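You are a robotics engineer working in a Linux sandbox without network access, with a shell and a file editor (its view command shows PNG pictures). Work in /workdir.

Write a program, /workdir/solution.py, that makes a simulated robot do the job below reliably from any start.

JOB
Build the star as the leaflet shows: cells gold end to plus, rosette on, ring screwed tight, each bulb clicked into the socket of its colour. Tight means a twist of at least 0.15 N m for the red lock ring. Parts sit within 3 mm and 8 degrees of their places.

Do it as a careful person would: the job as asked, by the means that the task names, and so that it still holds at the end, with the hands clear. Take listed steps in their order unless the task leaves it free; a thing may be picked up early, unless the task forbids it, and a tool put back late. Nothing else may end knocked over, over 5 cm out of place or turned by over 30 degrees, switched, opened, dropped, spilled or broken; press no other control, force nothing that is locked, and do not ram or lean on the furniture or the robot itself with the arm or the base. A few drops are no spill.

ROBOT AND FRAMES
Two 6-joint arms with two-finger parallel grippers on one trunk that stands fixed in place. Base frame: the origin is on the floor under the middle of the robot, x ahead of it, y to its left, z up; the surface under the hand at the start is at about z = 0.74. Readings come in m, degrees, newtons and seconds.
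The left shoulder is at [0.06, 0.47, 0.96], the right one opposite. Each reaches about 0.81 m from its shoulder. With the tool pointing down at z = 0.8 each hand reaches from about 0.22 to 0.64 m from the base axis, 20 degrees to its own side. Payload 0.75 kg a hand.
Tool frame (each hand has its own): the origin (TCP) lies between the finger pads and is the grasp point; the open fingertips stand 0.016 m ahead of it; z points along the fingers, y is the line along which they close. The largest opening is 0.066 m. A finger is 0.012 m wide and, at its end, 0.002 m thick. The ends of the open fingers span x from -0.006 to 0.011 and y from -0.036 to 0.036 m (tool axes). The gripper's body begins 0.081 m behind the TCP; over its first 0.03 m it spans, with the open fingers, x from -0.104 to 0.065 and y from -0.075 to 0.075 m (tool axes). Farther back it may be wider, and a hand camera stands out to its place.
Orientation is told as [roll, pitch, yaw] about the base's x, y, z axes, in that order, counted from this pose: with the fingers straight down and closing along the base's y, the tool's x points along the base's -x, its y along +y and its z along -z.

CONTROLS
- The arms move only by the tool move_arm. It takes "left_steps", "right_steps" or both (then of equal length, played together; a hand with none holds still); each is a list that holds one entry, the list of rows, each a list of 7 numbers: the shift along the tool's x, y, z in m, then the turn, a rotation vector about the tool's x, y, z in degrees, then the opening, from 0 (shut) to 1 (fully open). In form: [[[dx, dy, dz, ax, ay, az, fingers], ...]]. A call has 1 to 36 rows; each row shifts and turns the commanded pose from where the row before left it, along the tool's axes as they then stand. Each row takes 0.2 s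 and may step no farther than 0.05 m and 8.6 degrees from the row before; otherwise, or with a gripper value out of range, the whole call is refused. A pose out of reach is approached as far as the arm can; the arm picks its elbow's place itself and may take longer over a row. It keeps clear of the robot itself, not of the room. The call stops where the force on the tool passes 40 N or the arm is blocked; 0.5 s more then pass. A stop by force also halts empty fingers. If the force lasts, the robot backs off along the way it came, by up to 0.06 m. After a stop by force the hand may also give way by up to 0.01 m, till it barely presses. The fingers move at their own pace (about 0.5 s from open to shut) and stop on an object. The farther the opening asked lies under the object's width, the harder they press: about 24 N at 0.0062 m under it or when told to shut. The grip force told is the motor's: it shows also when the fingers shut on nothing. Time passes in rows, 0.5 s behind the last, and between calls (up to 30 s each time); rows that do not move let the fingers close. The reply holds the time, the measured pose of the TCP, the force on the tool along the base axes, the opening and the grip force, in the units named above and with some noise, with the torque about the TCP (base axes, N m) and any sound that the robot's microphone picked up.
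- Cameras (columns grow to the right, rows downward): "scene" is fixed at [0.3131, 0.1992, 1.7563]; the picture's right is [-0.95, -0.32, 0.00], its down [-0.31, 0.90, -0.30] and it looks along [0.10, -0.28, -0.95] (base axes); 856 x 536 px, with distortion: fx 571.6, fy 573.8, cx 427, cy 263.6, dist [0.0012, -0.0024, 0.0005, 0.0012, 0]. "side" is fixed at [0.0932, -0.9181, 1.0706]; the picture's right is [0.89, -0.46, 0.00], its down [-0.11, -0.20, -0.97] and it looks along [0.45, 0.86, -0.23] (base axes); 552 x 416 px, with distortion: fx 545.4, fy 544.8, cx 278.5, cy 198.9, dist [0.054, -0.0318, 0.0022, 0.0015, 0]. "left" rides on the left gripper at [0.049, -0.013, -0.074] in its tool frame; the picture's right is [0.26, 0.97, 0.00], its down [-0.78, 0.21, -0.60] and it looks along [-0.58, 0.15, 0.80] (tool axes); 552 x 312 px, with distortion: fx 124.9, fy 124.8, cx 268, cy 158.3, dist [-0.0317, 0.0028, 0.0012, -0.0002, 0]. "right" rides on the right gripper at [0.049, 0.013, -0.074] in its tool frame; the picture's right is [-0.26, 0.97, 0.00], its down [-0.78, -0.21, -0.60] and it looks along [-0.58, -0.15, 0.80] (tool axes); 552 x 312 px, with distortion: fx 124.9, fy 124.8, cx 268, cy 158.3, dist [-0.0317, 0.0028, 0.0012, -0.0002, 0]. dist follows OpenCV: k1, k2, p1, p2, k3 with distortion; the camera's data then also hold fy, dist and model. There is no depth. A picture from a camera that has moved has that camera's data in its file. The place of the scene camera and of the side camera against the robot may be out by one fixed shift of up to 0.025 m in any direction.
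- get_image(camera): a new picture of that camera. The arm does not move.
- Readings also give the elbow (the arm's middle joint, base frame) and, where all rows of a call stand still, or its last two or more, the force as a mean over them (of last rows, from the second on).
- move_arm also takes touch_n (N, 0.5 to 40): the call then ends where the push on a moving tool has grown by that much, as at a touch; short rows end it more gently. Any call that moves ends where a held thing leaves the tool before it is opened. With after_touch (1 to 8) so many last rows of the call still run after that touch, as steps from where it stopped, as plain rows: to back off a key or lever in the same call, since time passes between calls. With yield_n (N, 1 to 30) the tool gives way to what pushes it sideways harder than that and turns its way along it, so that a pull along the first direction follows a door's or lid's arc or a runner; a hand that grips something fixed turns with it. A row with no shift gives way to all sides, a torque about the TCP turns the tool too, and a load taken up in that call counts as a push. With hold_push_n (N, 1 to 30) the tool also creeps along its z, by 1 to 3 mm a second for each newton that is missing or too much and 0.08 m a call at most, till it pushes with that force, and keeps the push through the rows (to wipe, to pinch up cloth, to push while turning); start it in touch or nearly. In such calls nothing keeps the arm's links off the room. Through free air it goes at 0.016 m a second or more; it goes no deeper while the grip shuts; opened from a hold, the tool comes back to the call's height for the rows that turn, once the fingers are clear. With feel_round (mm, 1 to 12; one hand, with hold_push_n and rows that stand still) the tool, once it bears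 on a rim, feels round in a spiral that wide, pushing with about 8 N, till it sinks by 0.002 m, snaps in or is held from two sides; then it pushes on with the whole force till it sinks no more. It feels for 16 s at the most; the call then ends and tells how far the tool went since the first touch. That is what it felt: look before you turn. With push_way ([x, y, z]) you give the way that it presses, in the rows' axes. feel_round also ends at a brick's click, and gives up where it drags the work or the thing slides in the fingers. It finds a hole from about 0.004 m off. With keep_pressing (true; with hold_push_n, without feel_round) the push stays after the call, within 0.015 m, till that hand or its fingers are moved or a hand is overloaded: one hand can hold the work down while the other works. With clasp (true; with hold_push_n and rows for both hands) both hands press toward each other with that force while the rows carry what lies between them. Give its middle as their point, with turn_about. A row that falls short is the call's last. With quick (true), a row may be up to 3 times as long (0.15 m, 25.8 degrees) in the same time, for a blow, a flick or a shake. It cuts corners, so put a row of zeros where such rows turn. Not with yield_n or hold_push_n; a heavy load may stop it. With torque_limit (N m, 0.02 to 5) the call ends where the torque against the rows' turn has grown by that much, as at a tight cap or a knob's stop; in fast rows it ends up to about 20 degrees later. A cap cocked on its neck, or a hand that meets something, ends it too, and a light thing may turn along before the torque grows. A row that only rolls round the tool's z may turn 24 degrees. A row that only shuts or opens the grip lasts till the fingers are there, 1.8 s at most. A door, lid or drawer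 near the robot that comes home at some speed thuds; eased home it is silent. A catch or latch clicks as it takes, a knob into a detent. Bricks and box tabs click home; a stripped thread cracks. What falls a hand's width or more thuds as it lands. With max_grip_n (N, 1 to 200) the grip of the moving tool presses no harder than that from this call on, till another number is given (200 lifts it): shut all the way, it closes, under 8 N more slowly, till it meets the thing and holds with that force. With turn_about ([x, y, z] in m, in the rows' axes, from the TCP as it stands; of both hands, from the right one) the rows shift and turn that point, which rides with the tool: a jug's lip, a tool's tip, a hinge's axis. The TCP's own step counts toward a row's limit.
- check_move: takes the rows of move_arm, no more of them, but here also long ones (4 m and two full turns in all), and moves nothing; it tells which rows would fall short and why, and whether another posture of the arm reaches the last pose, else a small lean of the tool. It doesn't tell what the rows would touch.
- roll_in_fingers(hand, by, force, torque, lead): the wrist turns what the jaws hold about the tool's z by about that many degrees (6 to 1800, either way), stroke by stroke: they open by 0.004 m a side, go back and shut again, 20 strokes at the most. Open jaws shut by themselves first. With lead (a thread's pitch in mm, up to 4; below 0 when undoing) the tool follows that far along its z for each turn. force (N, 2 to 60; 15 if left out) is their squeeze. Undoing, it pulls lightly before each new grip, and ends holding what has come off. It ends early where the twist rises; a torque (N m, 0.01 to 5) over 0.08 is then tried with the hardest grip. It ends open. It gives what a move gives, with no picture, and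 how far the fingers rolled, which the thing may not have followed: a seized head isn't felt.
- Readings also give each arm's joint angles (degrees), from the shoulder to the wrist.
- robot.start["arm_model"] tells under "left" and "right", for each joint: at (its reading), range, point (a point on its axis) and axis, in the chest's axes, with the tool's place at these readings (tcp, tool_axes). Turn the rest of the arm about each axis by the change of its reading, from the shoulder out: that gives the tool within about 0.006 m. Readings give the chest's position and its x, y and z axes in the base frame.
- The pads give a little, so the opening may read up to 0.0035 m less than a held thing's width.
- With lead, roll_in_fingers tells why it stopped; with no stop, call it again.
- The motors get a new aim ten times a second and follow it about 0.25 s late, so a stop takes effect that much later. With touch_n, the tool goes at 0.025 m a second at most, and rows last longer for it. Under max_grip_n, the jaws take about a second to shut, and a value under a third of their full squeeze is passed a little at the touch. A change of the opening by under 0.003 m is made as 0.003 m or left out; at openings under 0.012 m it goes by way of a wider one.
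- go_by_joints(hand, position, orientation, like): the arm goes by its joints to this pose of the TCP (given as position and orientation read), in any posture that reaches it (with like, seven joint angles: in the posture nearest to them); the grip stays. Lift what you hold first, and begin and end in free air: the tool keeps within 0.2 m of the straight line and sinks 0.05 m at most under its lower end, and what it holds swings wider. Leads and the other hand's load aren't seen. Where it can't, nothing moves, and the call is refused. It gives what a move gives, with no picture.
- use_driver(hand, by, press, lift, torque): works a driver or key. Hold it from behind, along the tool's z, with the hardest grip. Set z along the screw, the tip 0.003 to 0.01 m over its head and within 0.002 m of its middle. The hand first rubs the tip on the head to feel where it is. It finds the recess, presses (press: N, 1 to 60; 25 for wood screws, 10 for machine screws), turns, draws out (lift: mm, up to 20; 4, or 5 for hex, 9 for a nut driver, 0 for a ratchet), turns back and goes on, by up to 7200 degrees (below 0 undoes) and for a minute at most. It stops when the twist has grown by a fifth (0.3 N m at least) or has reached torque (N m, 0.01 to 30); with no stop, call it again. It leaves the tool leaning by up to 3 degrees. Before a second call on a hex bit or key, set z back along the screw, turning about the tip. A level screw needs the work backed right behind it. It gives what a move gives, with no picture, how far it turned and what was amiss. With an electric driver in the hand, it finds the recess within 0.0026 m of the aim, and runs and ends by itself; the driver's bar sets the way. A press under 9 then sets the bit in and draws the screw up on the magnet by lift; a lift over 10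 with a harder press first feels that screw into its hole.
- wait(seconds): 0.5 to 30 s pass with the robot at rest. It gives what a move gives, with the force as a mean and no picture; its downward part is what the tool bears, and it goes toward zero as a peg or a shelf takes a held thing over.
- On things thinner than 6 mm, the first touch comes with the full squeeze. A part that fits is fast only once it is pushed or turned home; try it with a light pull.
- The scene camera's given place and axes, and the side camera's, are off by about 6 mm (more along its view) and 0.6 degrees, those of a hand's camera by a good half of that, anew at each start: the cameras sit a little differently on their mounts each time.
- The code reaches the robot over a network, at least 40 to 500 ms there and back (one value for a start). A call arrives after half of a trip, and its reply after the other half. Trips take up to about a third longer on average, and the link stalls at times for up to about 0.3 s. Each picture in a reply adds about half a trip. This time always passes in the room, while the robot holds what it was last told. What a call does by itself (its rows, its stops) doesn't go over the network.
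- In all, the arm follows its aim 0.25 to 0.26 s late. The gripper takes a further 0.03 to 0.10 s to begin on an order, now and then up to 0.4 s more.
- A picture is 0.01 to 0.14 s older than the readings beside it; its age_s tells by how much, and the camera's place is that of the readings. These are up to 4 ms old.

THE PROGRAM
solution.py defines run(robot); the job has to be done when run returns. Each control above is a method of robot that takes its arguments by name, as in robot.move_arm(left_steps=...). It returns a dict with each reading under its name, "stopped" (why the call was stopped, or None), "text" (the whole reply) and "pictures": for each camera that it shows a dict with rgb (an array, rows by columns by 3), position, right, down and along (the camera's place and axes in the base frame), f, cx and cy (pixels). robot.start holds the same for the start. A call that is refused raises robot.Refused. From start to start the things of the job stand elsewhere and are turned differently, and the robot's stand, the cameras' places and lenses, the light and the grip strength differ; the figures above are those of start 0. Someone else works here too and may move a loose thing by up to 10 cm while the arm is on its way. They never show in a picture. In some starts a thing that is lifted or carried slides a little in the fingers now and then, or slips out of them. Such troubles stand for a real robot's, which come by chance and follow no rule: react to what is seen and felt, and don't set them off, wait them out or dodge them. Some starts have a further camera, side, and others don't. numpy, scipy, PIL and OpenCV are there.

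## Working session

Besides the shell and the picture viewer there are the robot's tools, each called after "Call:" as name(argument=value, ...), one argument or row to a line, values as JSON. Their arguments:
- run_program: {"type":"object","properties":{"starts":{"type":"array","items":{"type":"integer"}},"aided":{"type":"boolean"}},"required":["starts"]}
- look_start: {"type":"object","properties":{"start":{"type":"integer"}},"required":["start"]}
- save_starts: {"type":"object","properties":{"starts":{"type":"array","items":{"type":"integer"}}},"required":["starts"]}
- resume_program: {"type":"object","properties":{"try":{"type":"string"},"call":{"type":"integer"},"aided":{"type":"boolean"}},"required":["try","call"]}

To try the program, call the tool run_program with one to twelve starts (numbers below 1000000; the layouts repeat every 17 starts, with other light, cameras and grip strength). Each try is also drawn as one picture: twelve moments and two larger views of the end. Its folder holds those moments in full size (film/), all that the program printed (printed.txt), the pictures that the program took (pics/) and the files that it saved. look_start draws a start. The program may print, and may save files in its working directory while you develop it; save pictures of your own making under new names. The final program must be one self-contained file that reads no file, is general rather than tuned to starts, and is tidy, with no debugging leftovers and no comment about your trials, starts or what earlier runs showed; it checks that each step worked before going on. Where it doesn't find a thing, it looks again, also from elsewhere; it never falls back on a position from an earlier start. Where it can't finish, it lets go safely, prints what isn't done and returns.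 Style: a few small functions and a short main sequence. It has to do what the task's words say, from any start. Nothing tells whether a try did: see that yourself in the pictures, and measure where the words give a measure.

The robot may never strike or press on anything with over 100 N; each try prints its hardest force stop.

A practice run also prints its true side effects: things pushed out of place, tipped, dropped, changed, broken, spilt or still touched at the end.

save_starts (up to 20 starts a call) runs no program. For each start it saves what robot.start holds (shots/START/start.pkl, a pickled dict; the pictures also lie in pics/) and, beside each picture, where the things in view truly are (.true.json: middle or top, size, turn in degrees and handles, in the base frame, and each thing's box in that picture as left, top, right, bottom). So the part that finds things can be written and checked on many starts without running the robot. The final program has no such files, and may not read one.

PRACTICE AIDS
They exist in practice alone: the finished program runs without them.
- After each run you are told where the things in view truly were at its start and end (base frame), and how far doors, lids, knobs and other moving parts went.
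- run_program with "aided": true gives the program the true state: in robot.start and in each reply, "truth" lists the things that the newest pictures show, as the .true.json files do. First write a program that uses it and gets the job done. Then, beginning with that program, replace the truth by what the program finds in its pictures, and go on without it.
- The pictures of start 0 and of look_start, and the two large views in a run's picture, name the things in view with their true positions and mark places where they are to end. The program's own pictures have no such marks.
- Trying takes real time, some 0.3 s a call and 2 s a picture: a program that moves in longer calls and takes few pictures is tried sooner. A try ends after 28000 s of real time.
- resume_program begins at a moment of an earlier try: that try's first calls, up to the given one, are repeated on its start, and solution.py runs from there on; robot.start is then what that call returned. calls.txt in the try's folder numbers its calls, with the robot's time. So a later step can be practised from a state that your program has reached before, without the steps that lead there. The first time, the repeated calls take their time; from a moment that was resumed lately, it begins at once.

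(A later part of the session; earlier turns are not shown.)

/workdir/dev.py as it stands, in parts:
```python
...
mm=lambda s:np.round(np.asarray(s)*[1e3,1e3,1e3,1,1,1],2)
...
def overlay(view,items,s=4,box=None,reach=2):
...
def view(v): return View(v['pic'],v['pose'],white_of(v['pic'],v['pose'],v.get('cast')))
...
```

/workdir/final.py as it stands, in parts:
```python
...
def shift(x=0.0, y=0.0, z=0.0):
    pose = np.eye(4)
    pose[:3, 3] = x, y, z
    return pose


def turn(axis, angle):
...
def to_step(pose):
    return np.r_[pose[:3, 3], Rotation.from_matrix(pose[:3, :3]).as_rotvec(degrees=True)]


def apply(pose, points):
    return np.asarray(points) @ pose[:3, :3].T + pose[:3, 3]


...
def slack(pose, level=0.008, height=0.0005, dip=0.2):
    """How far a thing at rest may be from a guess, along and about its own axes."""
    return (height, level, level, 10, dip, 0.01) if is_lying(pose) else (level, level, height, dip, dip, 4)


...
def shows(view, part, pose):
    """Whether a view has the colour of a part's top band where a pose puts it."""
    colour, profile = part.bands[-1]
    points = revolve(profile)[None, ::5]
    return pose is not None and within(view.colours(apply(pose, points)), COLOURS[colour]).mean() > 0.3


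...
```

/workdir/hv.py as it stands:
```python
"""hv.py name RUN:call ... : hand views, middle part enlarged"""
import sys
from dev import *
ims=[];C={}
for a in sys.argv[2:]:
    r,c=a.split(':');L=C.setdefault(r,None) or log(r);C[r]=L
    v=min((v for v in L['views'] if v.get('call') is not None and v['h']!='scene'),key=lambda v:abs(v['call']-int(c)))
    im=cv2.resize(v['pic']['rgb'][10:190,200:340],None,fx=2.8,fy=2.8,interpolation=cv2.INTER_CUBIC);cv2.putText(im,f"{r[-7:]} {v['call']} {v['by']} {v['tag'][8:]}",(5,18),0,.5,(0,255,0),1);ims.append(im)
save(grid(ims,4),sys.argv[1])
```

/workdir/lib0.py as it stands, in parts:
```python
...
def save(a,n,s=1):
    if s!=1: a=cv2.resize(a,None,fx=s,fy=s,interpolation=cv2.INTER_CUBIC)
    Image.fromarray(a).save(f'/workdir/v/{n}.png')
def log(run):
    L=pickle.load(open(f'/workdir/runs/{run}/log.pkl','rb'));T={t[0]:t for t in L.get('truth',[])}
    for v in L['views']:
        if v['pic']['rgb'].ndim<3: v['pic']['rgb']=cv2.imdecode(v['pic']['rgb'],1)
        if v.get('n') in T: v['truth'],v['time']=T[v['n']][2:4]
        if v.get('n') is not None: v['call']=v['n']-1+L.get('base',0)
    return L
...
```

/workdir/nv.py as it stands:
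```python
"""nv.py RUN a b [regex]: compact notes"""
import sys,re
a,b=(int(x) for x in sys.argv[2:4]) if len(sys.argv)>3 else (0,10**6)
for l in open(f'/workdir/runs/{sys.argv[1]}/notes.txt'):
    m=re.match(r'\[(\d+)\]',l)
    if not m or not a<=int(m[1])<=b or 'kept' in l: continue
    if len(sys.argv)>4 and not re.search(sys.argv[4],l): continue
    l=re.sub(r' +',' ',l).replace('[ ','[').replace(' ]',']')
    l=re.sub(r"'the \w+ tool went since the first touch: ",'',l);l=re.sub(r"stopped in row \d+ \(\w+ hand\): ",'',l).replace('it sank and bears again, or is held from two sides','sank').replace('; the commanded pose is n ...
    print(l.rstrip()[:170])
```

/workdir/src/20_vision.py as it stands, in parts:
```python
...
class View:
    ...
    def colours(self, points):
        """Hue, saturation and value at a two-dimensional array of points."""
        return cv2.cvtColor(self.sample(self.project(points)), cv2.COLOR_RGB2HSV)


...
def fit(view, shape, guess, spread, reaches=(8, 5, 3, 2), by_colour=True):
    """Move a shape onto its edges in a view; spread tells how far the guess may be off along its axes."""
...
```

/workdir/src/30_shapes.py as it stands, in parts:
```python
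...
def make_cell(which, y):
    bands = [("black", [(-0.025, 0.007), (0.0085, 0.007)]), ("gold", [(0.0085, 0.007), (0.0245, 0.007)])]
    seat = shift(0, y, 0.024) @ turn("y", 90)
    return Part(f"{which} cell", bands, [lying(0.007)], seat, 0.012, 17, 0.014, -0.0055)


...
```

```bash
cd /workdir; ls runs | tail -20; python3 nv.py 050_start127 0 330; echo; cat runs/050_start127/printed.txt | tail -30
```

```text
049_start110
049_start111
049_start112
049_start113
049_start114
049_start115
049_start116
049_start225
050_start120
050_start124
050_start125
050_start126
050_start127
050_start128
050_start129
050_start130
050_start132
050_start133
050_start134
050_start136
[0] k 1 t 0.0
[0] ===== calibrate the arms
[32] k 2 t 74.0
[33] ===== slide the star into reach
[33] slide [639.6 99.2 11.] [405. 25. 9.1] ['second cell', 'orange bulb']
[33] grip orange bulb right (180, 0, 0) 0.023 1.0
[37] close orange bulb 0.77 0.9 [-0. 0.2 1. -0.7 -3.9 0.]
[40] down [-0.5 -1. -0.9] [48. 49. 73. -0. 59. -142.] [-8.8, -10.5, 4.0]
[43] close orange bulb 0.55 0.9 [-0.6 0.3 -0. -1.1 2. 0.]
[43] carry 0.0 [490. -400. 751.5]
[46] close orange bulb 0.53 0.95 [0.1 0.1 -0.2 -0.3 -0.1 0.]
[51] k 3 t 123.8
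[53] ===== slide the star into reach
[53] slide [639.6 99.2 10.9] [405. 25. 9.1] ['second cell', 'blue bulb']
[53] grip blue bulb right (180, 0, 0) 0.023 1.0
[56] close blue bulb 0.84 0.95 [-0.3 -0.2 0.5 -0.5 -4.9 0.]
[59] down [-0.3 -0.1 0.] [44. 39. 92. 0. 49. -53.] [-6.9, -5.1, 4.2]
[62] close blue bulb 0.58 0.95 [0.6 0.4 -1.1 -0.5 4.4 -0.]
[62] carry 0.0 [530. -480. 751.5]
[64] close blue bulb 0.68 0.88 [-0.7 -0.1 -0.1 -0.1 -2.6 0.]
[69] k 4 t 158.1
[71] ===== slide the star into reach
[71] slide [639.5 99.2 11.] [405. 25. 9.1] ['second cell']
[71] grip second cell left (180, -15, 0) 0.014 2.6
[74] close second cell 0.78 0.85 [4. 1.8 -1.5 0.3 -0. -0.]
[77] down [0.4 -0.1 0.5] [-47. 55. 61. -16. 58. -109.] [-10.4, 12.3, 4.2]
[80] close second cell 0.56 0.96 [0.7 -0.6 -1.2 -0.5 -1.3 -0.]
[80] carry 0.2 [250. -80. 747.]
[82] close second cell 0.39 0.94 [0.2 0. 0. -0.2 -0.3 0.]
[87] k 5 t 187.6
[89] ===== slide the star into reach
[89] slide [639.5 99.2 11.] [405. 25. 9.1] []
[89] grip star frame left (340, 35, 0) 0.026 1.7
[95] down [-0.7 0.6 -1.] [-35. 60. 49. 14. 39. -23.] [-12.0, 9.7, 3.2]
[130] slid [4.5 3.4 -0.2 0. 0. 1.9]
[130] cal 24 rms [0.37 0.47 0.63 0.15 0.19 0.11] max [0.8 1.3 1.3 0.3 0.4 0.3] z 738.7 [array([1.5, -0.1, -0.1, -3.2, 1.2, 1.4]), array([-0.3, -0.3, 0.7, 1.3, -1.1, -4.2]
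[130] k 6 t 298.6
[131] ===== fit the first cell
[131] plan first cell 2.7
[131] grip first cell left (180, 0, 0) 0.014 2.0
[134] close first cell 0.7 0.9 [3.4 0.9 0.6 -0.2 -0.6 0.]
[137] down [-0. -0. 0.8] [-51. 35. 101. 0. 45. -136.] [-2.4, 3.1, 4.2]
[140] close first cell 0.43 0.93 [-1. -0.5 -1.2 -0.8 -0.3 0.]
[140] carry 0.7 [401.2 68.4 762.9]
[143] close first cell 0.57 0.93 [1.1 -0.4 -0.6 1.2 1.4 -0.]
[143] hover [-0.2 -0.3 -0.3 -0.2 -0.4 0.2]
[146] in [1.2 0.1 7.9]
[148] pressed [2.1 -1.2 5.7] [0.1 0.7 0.3] False [-1.5, 2.2, 14.6] []
[150] pressed [0.1 0.5 0.3] [-0.2 1. -1.4] False [4.5, -5.9, 18.3] []
[152] pressed [-0.3 0.8 -1.3] [-0.2 1.1 -1.9] False [2.7, -3.5, 24.0] []
[155] carry 0.7 [401. 68.1 763.1]
[157] close first cell 0.37 0.9 [-3.6 0.4 1. -1. -3.3 0.]
[157] hover False
[161] in [-0.2 1.1 2.8]
[163] pressed [-0.1 0.6 2.3] [-0.5 1.6 -0.6] True [1.5, -1.9, 13.4] ['heard: snap']
[167] close first cell 0.63 0.93 [-0.5 1. -1.2 0.2 3. -0.]
[167] seat [-0.5 1. -1.2 0.2 3. -0.] True True
[167] k 7 t 352.0
[169] ===== fit the second cell
[169] plan second cell 3.5
[169] grip second cell right (180, -15, 0) 0.014 2.6
[172] close second cell 0.0 0.35 [0.4 -5.9 -5.8 -7.9 0. 0.]
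[172] TROUBLE the second cell is not where it was
[177] k 8 t 376.4
[178] ===== fit the second cell
[178] plan second cell 3.5
[178] grip second cell right (0, 15, 0) 0.014 2.7
[182] close second cell 0.3 0.73 [2.6 0.3 0.5 0.7 -0.1 -0.]
[182] TROUBLE the second cell is not where it was
[188] k 9 t 406.2
[189] ===== fit the second cell
[189] plan second cell 3.8
[189] grip second cell right (180, 0, 0) 0.014 3.0
[192] close second cell 0.31 0.8 [3.1 0.2 -1. -1.9 -0.2 -0.]
[192] TROUBLE the second cell is not where it was
[197] k 10 t 425.1
[198] ===== fit the second cell
[198] plan second cell 4.9
[198] grip second cell left (0, 30, 0) 0.014 3.0
[201] close second cell 0.41 0.93 [4.5 1.7 0.8 -0.6 -0.6 0.]
[204] down [0.5 0.4 -0.1] [-56. 50. 76. -34. 61. 112.] [-7.2, 9.9, 4.3]
[207] close second cell 0.44 0.95 [-2.1 0.7 -0.9 -0.3 1.9 0.]
[207] carry 1.9 [416.5 -3.8 763.6]
[209] close second cell 0.43 0.82 [0.3 -0.1 0.2 -0.1 -0.5 0.]
[209] hover [1.2 1.3 0.4 0. 0.1 0.1]
[212] in [-0.7 -0.5 9.8]
[213] rubbed [-0.8 -2.2 9.]
[215] carry 1.8 [416.6 -2.3 762.5]
[217] close second cell 0.44 0.8 [0.2 -0.1 0.6 0.8 1.3 -0.]
[217] hover [-0.4 0. -0.4 0. -0. -0.1]
[220] in [0.6 -1.1 8.5]
[222] pressed [1.6 -0.4 3.9] [1.3 0.7 -0.9] True [-1.6, 9.6, 16.1] ['heard: snap']
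[226] close second cell 0.48 0.82 [4.4 0.8 4.9 1.1 -2.7 -0.]
[226] seat [4.4 0.8 4.9 1.1 -2.7 -0.] True True
[226] k 11 t 472.1
[228] ===== fit the rosette
[228] plan rosette 1.5
[228] grip rosette left (0, 25, 0) 0.0446 1.2
[231] close rosette 0.85 1.0 [-3.9 -2.5 0.2 -0.5 0.4 -0.]
[234] down [0. 0.6 0.2] [-3. 56. 61. 2. 39. -4.] [2.6, -1.1, 4.0]
[237] close rosette 0.62 0.77 [0.1 0. 0.2 -0.1 -1. 0.]
[237] carry 0.2 [408.2 34.8 775.8]
[239] close rosette 0.61 0.82 [0.3 0. 0.2 0. 0.4 -0.]
[239] hover [0. 0.2 -0.3 0. -0. 0.3]
[242] in [0.9 1.4 18.2]
[244] pressed [1.4 0.9 0.2] [1.6 0.9 -0.] False [-4.8, 5.9, 10.8] []
[248] close rosette 0.75 0.87 [1.1 0. -0. -0.2 0.1 0.]
[248] seat [1.1 0. -0. -0.2 0.1 0.] True True
[248] k 12 t 508.7
[250] ===== fit the ring
[250] plan ring 1.2
[250] grip ring left (100, 15, 0) 0.0404 1.1
[253] close ring 0.78 1.0 [-0.3 -3.8 -0. 0.7 0.2 0.]
[256] down [-0.1 0.5 0.3] [-27. 16. 141. 21. 34. -146.] [1.5, 0.8, 6.3]
[259] close ring 0.77 1.0 [-0.4 1. 0.4 0.2 0.5 -0.]
[259] carry 0.1 [408.2 34.8 797.5]
[262] close ring 0.69 0.95 [0.1 -0.2 0.3 0.8 0.1 0.]
[262] hover [-0.4 0.2 -0.5 -0. -0.1 0.2]
[265] in [0.6 0.6 0.3]
[267] pressed [0.5 0.5 0.4] [0.7 0.7 0.1] False [4.9, -4.7, 12.7] []
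[271] close ring 0.62 0.97 [0.2 0. 0.6 0.2 1.1 -0.1]
[271] seat [0.2 0. 0.6 0.2 1.1 -0.1] True True
[271] k 13 t 549.3
[273] ===== tighten the ring
[276] close ring 0.77 0.95 [0.2 0.2 4.5 0. 0. -0.]
[280] ring 8.5 [0.5 -0.1 23.] 33.3
[282] stroke [1.2 0.6 20.7] 135.0 0.05 []
[289] close ring 0.81 1.0 [0.2 -0. 2.7 0. -0. 0.]
[293] ring 6.7 [1. 0.1 21.5] 33.2
[295] stroke [0.7 0.7 19.3] 135.0 0.08 []
[302] close ring 0.77 0.83 [0.2 -0.3 -0.2 0. -0. -0.]
[306] ring 3.8 [0.4 0.1 18.3] 33.1
[308] stroke [0.7 0.9 15.8] 134.0 0.04 []
[315] close ring 0.88 0.97 [0.3 -0. -2.7 0. -0. -0.]
[319] ring 1.3 [0.6 0.2 16.3] 33.2
[321] stroke [0.7 0.9 14.] 134.0 -0.01 []
[328] close ring 0.88 0.97 [0.1 -0.1 -3.5 -0. -0. 0.]

While trying to fit the second cell: the second cell is not where it was.
While trying to fit the second cell: the second cell is not where it was.
While trying to fit the second cell: the second cell is not where it was.
The star is built.
```

```bash
cd /workdir; python3 nv.py 050_start128 0 2000 '=====|TROUBLE|grip|carry|plan|detour|slide|close.*(second|blue)' | head -90; cat exlog.py; cat lib0.py
```

```text
[0] ===== calibrate the arms
[33] ===== slide the star into reach
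[33] slide [632.5 116.9 89.3] [405. 25. 81.1] ['second cell', 'white bulb', 'blue bulb']
[33] grip white bulb left (180, 0, 0) 0.023 1.0
[42] carry 0.0 [490. 480. 751.5]
[51] ===== slide the star into reach
[51] slide [632.4 116.9 89.3] [405. 25. 81.1] ['second cell', 'blue bulb']
[51] grip blue bulb right (180, 0, 0) 0.023 1.0
[54] close blue bulb 0.79 0.9 [0.1 0.8 1.5 2. -4.6 0.]
[60] close blue bulb 0.6 0.98 [0.9 0.3 -1.4 -1.7 3.2 -0.]
[60] carry 0.0 [490. -400. 751.5]
[62] close blue bulb 0.77 0.98 [-0. 0. 0.1 0.3 0.9 0.]
[69] ===== slide the star into reach
[69] slide [632.4 116.9 89.3] [405. 25. 81.1] ['second cell']
[69] grip second cell left (0, 0, 0) 0.014 2.0
[72] close second cell 0.54 0.87 [3. 1.5 2.7 -0.3 0.3 0.]
[78] close second cell 0.5 0.85 [-0.4 0. 0.3 0.6 -1.4 -0.]
[78] carry inf [290. 160. 747.]
[78] TROUBLE the hand has no room to put the second cell
[79] carry 0.0 [363.4 191.1 744.]
[81] close second cell 0.46 0.88 [-0.1 0. -0.1 -0.5 -0.4 -0.]
[91] ===== slide the star into reach
[91] slide [632.3 116.9 89.3] [405. 25. 81.1] ['second cell']
[91] grip second cell left (0, -15, 0) 0.014 2.6
[94] close second cell 0.7 0.93 [1.6 0.5 2.4 -1.5 -0. 0.]
[100] close second cell 0.61 0.98 [-2.4 -0.1 0.3 0.7 -3.5 -0.]
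[100] carry 0.2 [290. 160. 747.]
[102] close second cell 0.59 0.98 [0.3 0.2 -0.1 -0.3 1.4 -0.]
[109] ===== slide the star into reach
[109] slide [632.4 116.9 89.3] [405. 25. 81.1] []
[109] grip star frame left (0, 35, 0) 0.026 1.8
[151] ===== fit the first cell
[151] plan first cell 2.8
[151] grip first cell left (180, 0, 0) 0.014 2.0
[160] carry 1.2 [365.8 31. 762.8]
[173] ===== fit the second cell
[173] plan second cell 4.0
[173] grip second cell left (180, 15, 0) 0.014 2.7
[176] close second cell 0.78 0.95 [4.4 -1.5 -1.8 2. 0.1 0.]
[182] close second cell 0.31 0.87 [-3.6 -0.3 0.5 -0.3 0.8 -0.]
[182] carry 1.3 [445.4 24.2 763.1]
[184] close second cell 0.44 0.92 [-1.1 0.4 0.9 0.1 -2.1 -0.]
[193] close second cell 0.52 0.88 [0.4 -0.3 -0.3 -0.2 4.4 0.]
[195] ===== fit the rosette
[195] plan rosette 1.2
[195] grip rosette left (0, 15, 0) 0.0446 1.1
[204] carry 0.1 [405.6 29.2 775.5]
[217] ===== fit the ring
[217] plan ring 1.1
[217] grip ring left (140, 0, 0) 0.0404 1.1
[226] carry 0.0 [405.6 29.1 797.6]
[239] ===== tighten the ring
[313] ===== fit the white bulb
[313] plan white bulb 3.7
[313] grip white bulb left (180, 15, 0) 0.023 1.8
[322] carry 1.9 [407.1 30.5 824.1]
[335] ===== fit the blue bulb
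[335] plan blue bulb 6.1
[335] grip blue bulb right (0, -45, 0) 0.023 2.8
[338] close blue bulb 0.81 0.94 [-1.8 -3.1 0.2 0.4 -4.6 -0.]
[344] close blue bulb 0.74 0.94 [1.8 -0.2 -1.1 -0.7 8. -0.]
[344] carry inf [503.7 88.9 789.]
[344] TROUBLE the hand has no room to put the blue bulb
[346] carry 0.9 [490. -402.9 753.4]
[348] close blue bulb 0.69 0.95 [0.1 -0. -0.1 -0.1 -0.5 -0.]
[357] ===== fit the blue bulb
[357] plan blue bulb 5.8
[357] grip blue bulb right (0, -15, 0) 0.023 1.3
[360] close blue bulb 0.84 0.95 [1. -1.3 -0.9 1.8 2.9 0.]
[366] close blue bulb 0.84 0.97 [-0.2 -0.1 2.1 0.1 3. 0.]
[366] carry inf [503.7 88.9 789.]
[366] TROUBLE the hand has no room to put the blue bulb
[368] carry 0.1 [489.7 -404.5 752.5]
[370] close blue bulb 0.8 0.97 [-0. -0. -0. -0. 0.1 -0.]
[379] ===== fit the blue bulb
[379] plan blue bulb 7.1
[379] detour 4.6
[379] grip blue bulb right (0, 15, 0) 0.023 1.5
[382] close blue bulb 0.78 0.89 [2.7 -2.3 0.7 2.5 -0.8 -0.]
[388] close blue bulb 0.67 0.97 [-3.4 -0.4 -1.6 0.2 3.1 0.]
[388] carry 5.6 [250. 120. 751.5]
[390] close blue bulb 0.62 0.88 [-0. 0.2 0. -1.4 -0.6 0.]
[397] ===== fit the blue bulb
[397] plan blue bulb 2.5
[397] grip blue bulb left (0, -45, 0) 0.023 1.8
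[400] close blue bulb 0.84 0.97 [2.5 -2.7 0.8 -0.4 2.1 -0.]
[406] close blue bulb 0.77 0.95 [0.7 -0.8 -0.3 -1.3 -4.2 0.]
[406] carry 0.6 [503.7 88.8 788.9]
[408] close blue bulb 0.47 0.94 [0.9 -0.2 -0.1 1.2 3.7 0.]
[417] close blue bulb 0.57 0.78 [-1.9 -1.1 -2.5 0.9 -3.6 0.]

import pickle,time
LOG=[]
np.set_printoptions(linewidth=200,suppress=True,precision=2)
_look=Arm.look
def look(self):
    v=_look(self)
    LOG.append(dict(h=self.side,pic=v.picture,pose=v.pose,tool=self.pose,read_q=self.read_q,n=self.robot._n,opening=self.reading('opening'),tag=TAG[0],cast=self.cast,by=__import__('sys')._getframe(1).f_code.co_name))
    return v
Arm.look=look
TAG=['']
NOTES=[]
ROBOT=[None]
def note(*a):
    s=f'[{getattr(ROBOT[0],"_n",0)-1+BASE[0]}] '+' '.join(str(x) for x in a);NOTES.append(s)
    if LOUD[0]: print(s)
LOUD=[True];BASE=[0]
def dump(**kw):
    pickle.dump(dict(views=LOG,sends=SENDS,**kw),open('log.pkl','wb'));open('notes.txt','w').write('\n'.join(NOTES)+'\n')
def true(r,name): return [t for t in r['truth'] if t['name']==name]
def mm(step): return np.round(np.asarray(step)*[1e3,1e3,1e3,1,1,1],1)
SENDS=[]
_send=Arm.send
def send(self,aims,**o):
    r=dict(h=self.side,q0=self.read_q,aim0=self.aim,aims=np.array(aims),o=o,by=[f.name for f in __import__('traceback').extract_stack()[-4:-1]],n=self.robot._n-1+BASE[0],t0=self.reply['time'],opening=self.opening)
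    d=_send(self,aims,**o);r.update(q1=self.read_q,t1=self.reply['time'],force=self.reading('force'),torque=self.reading('ft_torque'),stopped=self.reply.get('stopped'),offsets=self.offsets);SENDS.append(r);return d
Arm.send=send
_hop=Arm.hop
def hop(self,goal):
    r=dict(h=self.side,q0=self.read_q,aim0=self.aim,o={},by=[f.name for f in __import__('traceback').extract_stack()[-4:-1]],n=self.robot._n-1+BASE[0],t0=self.reply['time'],opening=self.opening)
    try: _hop(self,goal)
    finally: r.update(aims=np.array([self.aim]),q1=self.read_q,t1=self.reply['time'],force=self.reading('force'),torque=self.reading('ft_torque'),stopped=self.reply.get('stopped'),offsets=self.offsets);SENDS.append(r)
Arm.hop=hop
_scene=Bench.scene
def scene(self):
    v=_scene(self);LOG.append(dict(h='scene',pic=v.picture,pose=v.pose,n=self.robot._n,tag=TAG[0],by=__import__('sys')._getframe(1).f_code.co_name));return v
Bench.scene=scene
import pickle,json,numpy as np,cv2
from PIL import Image
def st(i): return pickle.load(open(f'/workdir/shots/{i}/start.pkl','rb'))
def tr(i):
    out={}
    import glob
    L=[]
    for f in sorted(glob.glob(f'/workdir/shots/{i}/pics/*.true.json')):
        for t in json.load(open(f))['things']:
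            if not any(u['name']==t['name'] and u['centre']==t['centre'] for u in L): L.append(t)
    return L
def save(a,n,s=1):
    if s!=1: a=cv2.resize(a,None,fx=s,fy=s,interpolation=cv2.INTER_CUBIC)
    Image.fromarray(a).save(f'/workdir/v/{n}.png')
def log(run):
    L=pickle.load(open(f'/workdir/runs/{run}/log.pkl','rb'));T={t[0]:t for t in L.get('truth',[])}
    for v in L['views']:
        if v['pic']['rgb'].ndim<3: v['pic']['rgb']=cv2.imdecode(v['pic']['rgb'],1)
        if v.get('n') in T: v['truth'],v['time']=T[v['n']][2:4]
        if v.get('n') is not None: v['call']=v['n']-1+L.get('base',0)
    return L
def grid(ims,nc):
    ims=list(ims)
    while len(ims)%nc: ims.append(np.zeros_like(ims[0]))
    return np.vstack([np.hstack(ims[i:i+nc]) for i in range(0,len(ims),nc)])
def plot(series,w=330,h=260,title='',xr=None,yr=None):
    im=np.full((h,w,3),255,np.uint8)
    X=np.concatenate([np.asarray(s[0]) for s in series]);Y=np.concatenate([np.asarray(s[1]) for s in series])
    x0,x1=xr or (X.min(),X.max()+1e-9);y0,y1=yr or (Y.min(),Y.max()+1e-9)
    f=lambda x,y:(int(10+(x-x0)/(x1-x0)*(w-20)),int(h-10-(y-y0)/(y1-y0)*(h-30)))
    cv2.line(im,f(x0,0),f(x1,0),(200,200,200));cv2.line(im,f(0,y0),f(0,y1),(200,200,200))
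    for s in series:
        pts=[f(x,y) for x,y in zip(s[0],s[1])]
        for p in pts: cv2.circle(im,p,2,s[2],-1)
        if len(s)>3: cv2.polylines(im,[np.array(pts)],False,s[2])
    cv2.putText(im,f'{title} x{x0:.1f}..{x1:.1f} y{y0:.2f}..{y1:.2f}',(3,13),0,.42,(0,0,0));cv2.rectangle(im,(0,0),(w-1,h-1),(0,0,0))
    return im
```

```bash
cd /workdir; cat > t3.py <<'EOF'
import sys
from dev import *
run=sys.argv[1];name=sys.argv[2];a,b=map(int,sys.argv[3:5])
L=log(run)
for v in L['views']:
    if v.get('truth') and a<=v['call']<=b:
        ts=[t for t in v['truth'] if name in t['name']]
        print(v['call'],v['h'],v['by'],[(np.round(t['centre'],3).tolist(),t.get('yaw'),t.get('tilt')) for t in ts])
EOF
python3 t3.py 050_start127 cell 160 210; python3 hv.py a 050_start127:172 050_start127:182 050_start127:192 050_start127:201
```

```text
167 left install [([0.248, -0.081, 0.747], -147.0, 9), ([0.401, 0.074, 0.765], 11.0, 18), ([0.47, 0.34, 0.744], -90.0, 0)]
169 scene overview [([0.248, -0.081, 0.747], -147.0, 9), ([0.401, 0.074, 0.765], 11.0, 18), ([0.47, 0.34, 0.744], -90.0, 0)]
172 right approach [([0.26, -0.013, 0.747], -149.0, 155), ([0.401, 0.074, 0.765], 11.0, 18), ([0.47, 0.34, 0.744], -90.0, 0)]
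178 scene overview [([0.263, -0.002, 0.747], -149.0, 149), ([0.401, 0.074, 0.765], 11.0, 18), ([0.47, 0.34, 0.744], -90.0, 0)]
182 right approach [([0.263, -0.002, 0.747], -149.0, 149), ([0.401, 0.074, 0.765], 11.0, 18), ([0.47, 0.34, 0.744], -90.0, 0)]
189 scene overview [([0.263, -0.002, 0.747], -149.0, 149), ([0.401, 0.074, 0.765], 11.0, 18), ([0.47, 0.34, 0.744], -90.0, 0)]
192 right approach [([0.263, -0.002, 0.747], -149.0, 149), ([0.401, 0.074, 0.765], 11.0, 18), ([0.47, 0.34, 0.744], -90.0, 0)]
198 scene overview [([0.263, -0.002, 0.747], -149.0, 149), ([0.401, 0.074, 0.765], 11.0, 18), ([0.47, 0.34, 0.744], -90.0, 0)]
201 left approach [([0.263, -0.002, 0.747], -149.0, 149), ([0.401, 0.074, 0.765], 11.0, 18), ([0.47, 0.34, 0.744], -90.0, 0)]
207 left pick [([0.264, -0.001, 0.777], -150.0, 141), ([0.401, 0.074, 0.765], 11.0, 18), ([0.47, 0.34, 0.744], -90.0, 0)]
209 left line_up [([0.414, -0.007, 0.803], 10.0, 135), ([0.401, 0.074, 0.765], 11.0, 18), ([0.47, 0.34, 0.744], -90.0, 0)]
```

View /workdir/v/a.png

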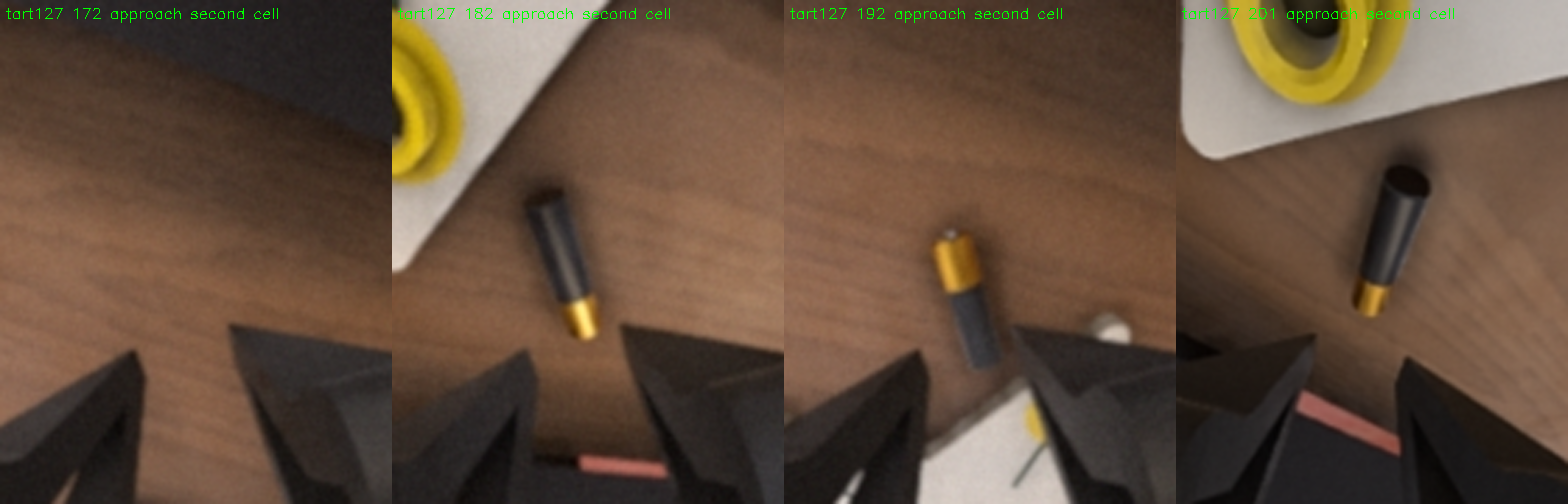

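```bash
cd /workdir; cat > t4.py <<'EOF'
import sys
from dev import *
L=log('050_start127');ims=[]
for c in (182,192):
    v=[v for v in L['views'] if v.get('call')==c][0];V=view(v);p=make_cell('a',0)
    g=shift(.263,-.002,.747)@turn('z',-149)@turn('y',90)
    sp=slack(g,height=.002,dip=1)
    r=fit(V,p.shape,g,sp,(12,8,5,3,2));f=fit(V,p.shape,g,sp,(10,6,4,3,2,2),by_colour=False);print(r.share,f.share,shows(V,p,f.pose),mm(to_step(inv(g)@f.pose)))
    print(np.round(V.colours(apply(f.pose,np.array([[[-.006,0,z] for z in np.arange(-.02,.024,.006)]]))),2))
    ims.append(overlay(V,[(p.shape,f.pose)],8,(80,80)))
save(np.hstack(ims),'a')
EOF
python3 t4.py
```

```text
0.3148148148148148 0.6833333333333333 True [ 2.78 -0.22  0.25  0.61 -0.16  0.  ]
[[[15.19  0.06  0.28]
  [30.39  0.04  0.31]
  [30.16  0.04  0.35]
  [14.04  0.05  0.39]
  [15.42  0.09  0.38]
  [46.86  0.45  0.79]
  [46.72  0.54  0.91]
  [44.04  0.57  0.9 ]]]
0.4074074074074074 0.8 True [ 3.19 -0.27 -1.35 -1.46 -0.2   0.  ]
[[[226.2    0.11   0.24]
  [225.2    0.12   0.25]
  [235.85   0.09   0.23]
  [230.4    0.11   0.22]
  [218.41   0.09   0.23]
  [ 39.74   0.74   0.55]
  [ 40.35   0.8    0.57]
  [ 41.22   0.77   0.61]]]
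```

View /workdir/v/a.png

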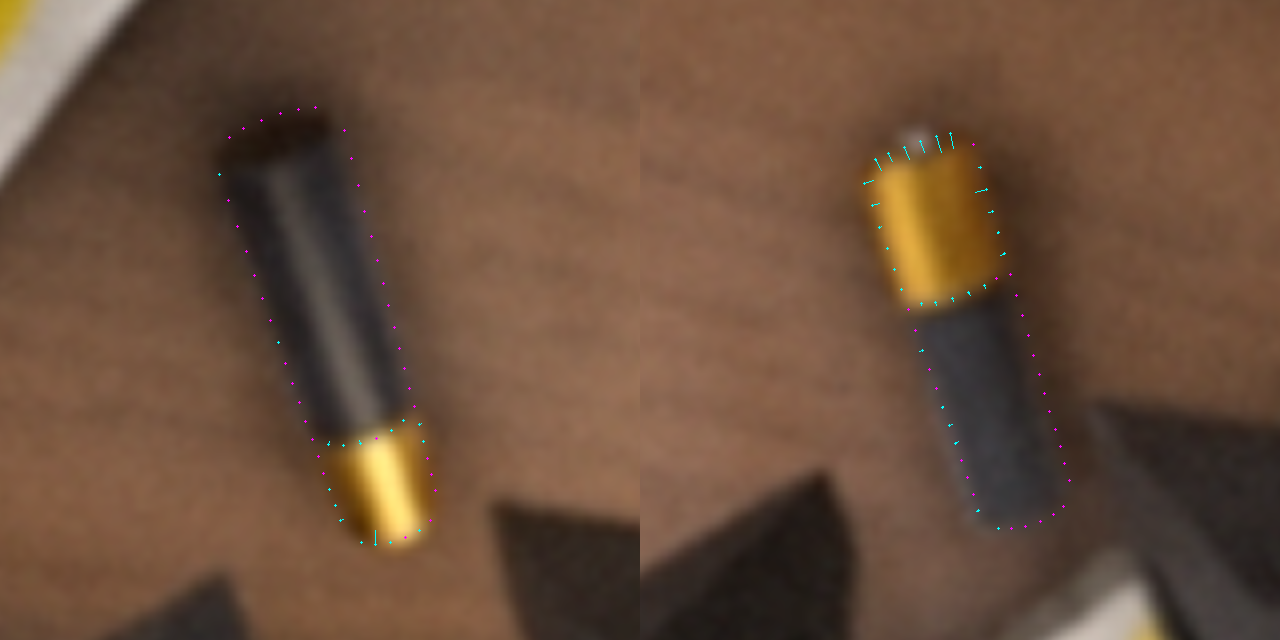

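```bash
cd /workdir; ls runs/050_start136 runs/050_start136/film | head -60; python3 nv.py 050_start136 180 290 | head -40; python3 nv.py 050_start134 150 290 | head -70; cat > t5.py <<'EOF'
from dev import *
L=log('050_start136');v=[v for v in L['views'] if v['h']=='scene'][-1]
L2=log('050_start134');w=[v for v in L2['views'] if v['h']=='scene'][-1]
save(np.hstack([v['pic']['rgb'],w['pic']['rgb']]),'a')
EOF
python3 t5.py
```

```text
runs/050_start136:
calls.txt
film
film.png
k1.pkl
k10.pkl
k11.pkl
k12.pkl
k13.pkl
k14.pkl
k15.pkl
k16.pkl
k17.pkl
k2.pkl
k3.pkl
k4.pkl
k5.pkl
k6.pkl
k7.pkl
k8.pkl
k9.pkl
log.pkl
notes.txt
pics
printed.txt
solution.py

runs/050_start136/film:
00_0s.png
01_34s.png
02_61s.png
03_90s.png
04_139s.png
05_185s.png
06_244s.png
07_289s.png
08_362s.png
09_384s.png
10_392s.png
11_405s.png
[155] slid [-7. -0.2 0.7 0. 0. 11.3]
[155] cal 24 rms [0.42 0.45 0.5 0.17 0.17 0.14] max [1.2 1.1 1.4 0.4 0.4 0.4] z 739.6 [array([1.9, -0.3, 0.1, -5.4, 1. , -1.5]), array([-1.3, -0.4, 0.3, 2.9, 1.4, -0.4])]
[155] k 8 t 346.7
[156] ===== fit the first cell
[156] plan first cell 3.5
[156] grip first cell right (180, 15, 0) 0.014 2.6
[159] close first cell 0.63 0.78 [4.4 1.3 -2.1 1.3 -0.7 -0.]
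[162] down [0.9 0.1 0.4] [58. 36. 99. 20. 48. -109.] [0.8, 3.1, 4.3]
[165] close first cell 0.15 0.77 [-1.7 -0.5 0.3 -0.2 -1.8 0.]
[165] carry 0.9 [439.8 -28.1 763.7]
[167] close first cell 0.44 0.8 [-1.9 -0.4 0.5 0.1 -1.5 -0.]
[167] hover [-0.4 -1.1 0.3 0.2 0.1 0.1]
[170] in [1. 0.2 6.4]
[172] pressed [0.9 0.5 3.] [-0.7 -1.4 -3.8] True [9.9, 10.3, 15.6] ['heard: snap']
[176] close first cell 0.57 0.8 [1.8 1.2 0.8 1.6 7.1 -0.]
[176] seat [2.1 1.1 0.2 1.1 4.9 -0.] True True
[176] k 9 t 377.0
[178] ===== fit the second cell
[178] plan second cell 2.8
[178] grip second cell left (180, 0, 0) 0.014 2.0
[181] close second cell 0.48 0.65 [0.5 -2.1 -4.2 2.3 0.5 -0.]
[184] down [1.2 -0.9 2.8] [-29. 37. 96. -0. 47. 110.] [2.3, -1.3, 7.5]
[187] close second cell 0.44 0.8 [-3.2 -0.7 1.1 -0.4 8.7 0.]
[187] carry 0.7 [380. 23.9 763.6]
[190] close second cell 0.52 0.94 [-6. -0.3 1.9 -0.2 9.4 -0.]
[190] hover [-0.5 0.7 0.1 0. 0.1 -0.2]
[190] carry 1.8 [380.4 23.4 764.2]
[192] close second cell 0.61 0.96 [-0.9 0.1 0.1 0.1 2. 0.]
[192] hover [-0.2 -0.2 0.1 -0.2 0. -0.]
[195] in [0.5 -0.7 6.7]
[197] pressed [0.9 -0.8 4.2] [-0. 0.1 2.4] False [-4.9, 5.9, 16.9] []
[199] pressed [0.1 0. 2.4] [0.1 0. 2.1] False [9.4, -11.7, 26.6] []
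[201] pressed [0.1 0. 2.2] [-0. 0.1 2.2] False [5.2, -7.8, 30.0] []
[204] carry inf [380.2 23.5 764.4]
[204] TROUBLE the hand has no room to put the second cell
[205] carry inf [453.3 254.8 745.8]
[209] k 10 t 432.3
[210] ===== fit the second cell
[213] close second cell 0.56 0.94 [-1.9 0.7 0.1 1.3 0.2 -0.]
[213] seat [-1.9 0.7 0.1 1.3 0.2 -0.] True True
[213] plan second cell inf
[213] detour inf
[213] nudge second cell inf None
[213] TROUBLE the second cell is out of reach
[218] k 11 t 451.1
[219] ===== fit the second cell
[222] close second cell 0.57 0.91 [-1.8 1. -0. 2. -0.6 -0.]
[222] seat [-1.8 1. -0. 2. -0.6 -0.] True True
[222] plan second cell inf
[222] detour inf
[222] nudge second cell inf None
[222] TROUBLE the second cell is out of reach
[227] k 12 t 468.6
[228] ===== fit the second cell
[231] close second cell 0.56 0.94 [-2.2 0.6 0.1 1.7 -0. -0.]
[231] seat [-2.2 0.6 0.1 1.7 -0. -0.] True True
[231] plan second cell inf
[231] detour inf
[231] nudge second cell inf None
[231] TROUBLE the second cell is out of reach
[236] k 13 t 486.1
[237] ===== fit the second cell
[240] close second cell 0.59 0.96 [-2.3 0.9 0.1 1.4 0.7 0.]
[240] seat [-2.3 0.9 0.1 1.4 0.7 0.] True True
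[240] plan second cell inf
[240] detour inf
[240] nudge second cell inf None
[240] TROUBLE the second cell is out of reach
[245] k 14 t 503.5
[246] ===== fit the second cell
```

View /workdir/v/a.png

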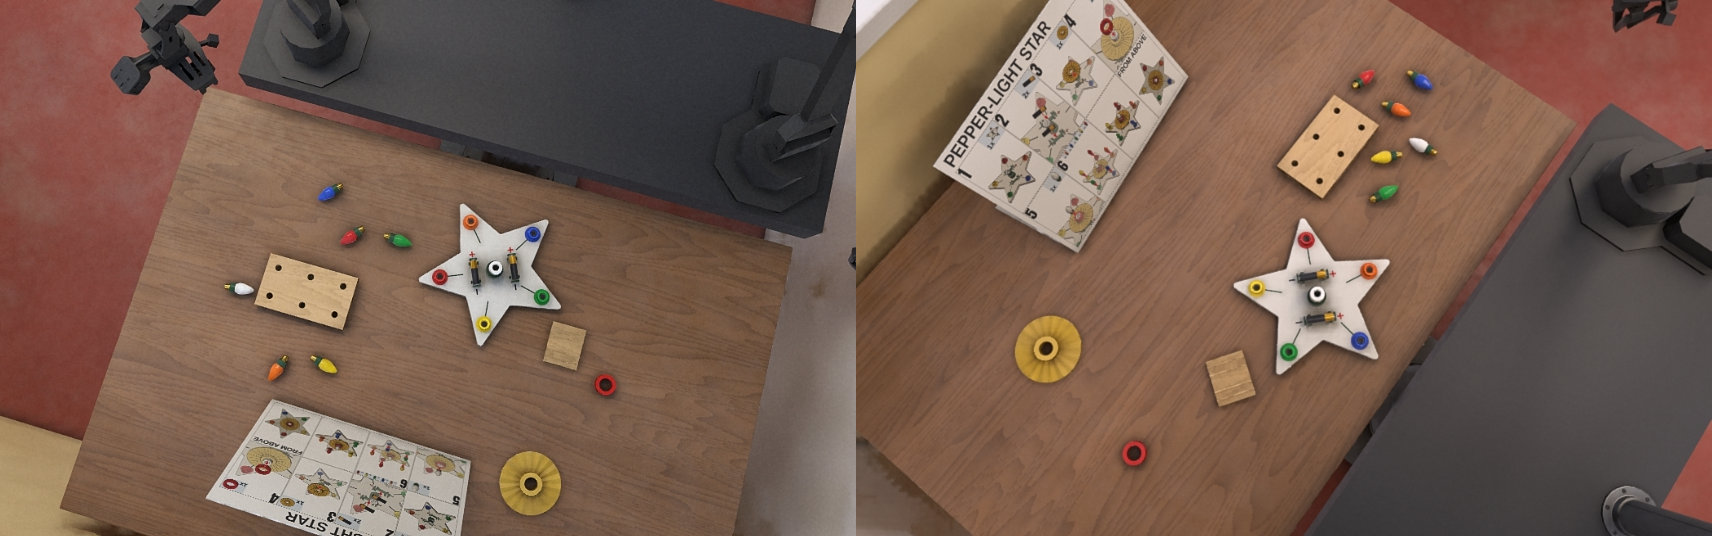

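```bash
cd /workdir; python3 t3.py 050_start134 cell 176 215 | cut -c1-200; cat > t4.py <<'EOF'
import sys
from dev import *
L=log('050_start134')
for v in L['views']:
    if 180<=v.get('call',0)<=205 and v['h']!='scene': print(v['call'],mm(to_step(v['tool']))[:3],v['tool'][:3,2].round(2),v['opening'])
EOF
python3 t4.py; python3 hv.py a 050_start134:181 050_start134:187 050_start134:190 050_start134:192 050_start134:213
```

```text
176 right install [([0.44, -0.029, 0.765], -133.0, 19), ([0.457, 0.258, 0.753], 40.0, 15), ([0.441, 0.214, 0.744], -125.0, 0)]
178 scene overview [([0.44, -0.029, 0.765], -133.0, 19), ([0.457, 0.258, 0.753], 40.0, 15)]
181 left approach [([0.44, -0.029, 0.765], -133.0, 19), ([0.457, 0.258, 0.753], 40.0, 15), ([0.441, 0.214, 0.744], -125.0, 0)]
187 left pick [([0.44, -0.029, 0.765], -133.0, 19), ([0.458, 0.258, 0.785], 40.0, 41), ([0.437, 0.218, 0.744], -125.0, 0)]
190 left line_up [([0.44, -0.029, 0.765], -133.0, 19), ([0.379, 0.024, 0.809], -131.0, 29), ([0.437, 0.218, 0.744], -125.0, 0)]
192 left line_up [([0.44, -0.029, 0.765], -133.0, 19), ([0.383, 0.025, 0.804], -133.0, 26), ([0.437, 0.218, 0.744], -125.0, 0)]
210 scene overview [([0.429, -0.021, 0.765], -134.0, 19), ([0.371, 0.035, 0.769], -134.0, 20)]
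213 left approach [([0.429, -0.021, 0.765], -134.0, 19), ([0.371, 0.035, 0.769], -134.0, 20), ([0.437, 0.218, 0.744], -125.0, 0)]
181 [453.77 253.73 799.99] [ 0.    0.01 -1.  ] 0.0256
187 [451.09 252.55 794.82] [ 0.  0. -1.] 0.0126
190 [379.41  27.3  817.48] [ 0.15 -0.15 -0.98] 0.0126
192 [385.    29.15 811.65] [ 0.03 -0.26 -0.96] 0.0126
```

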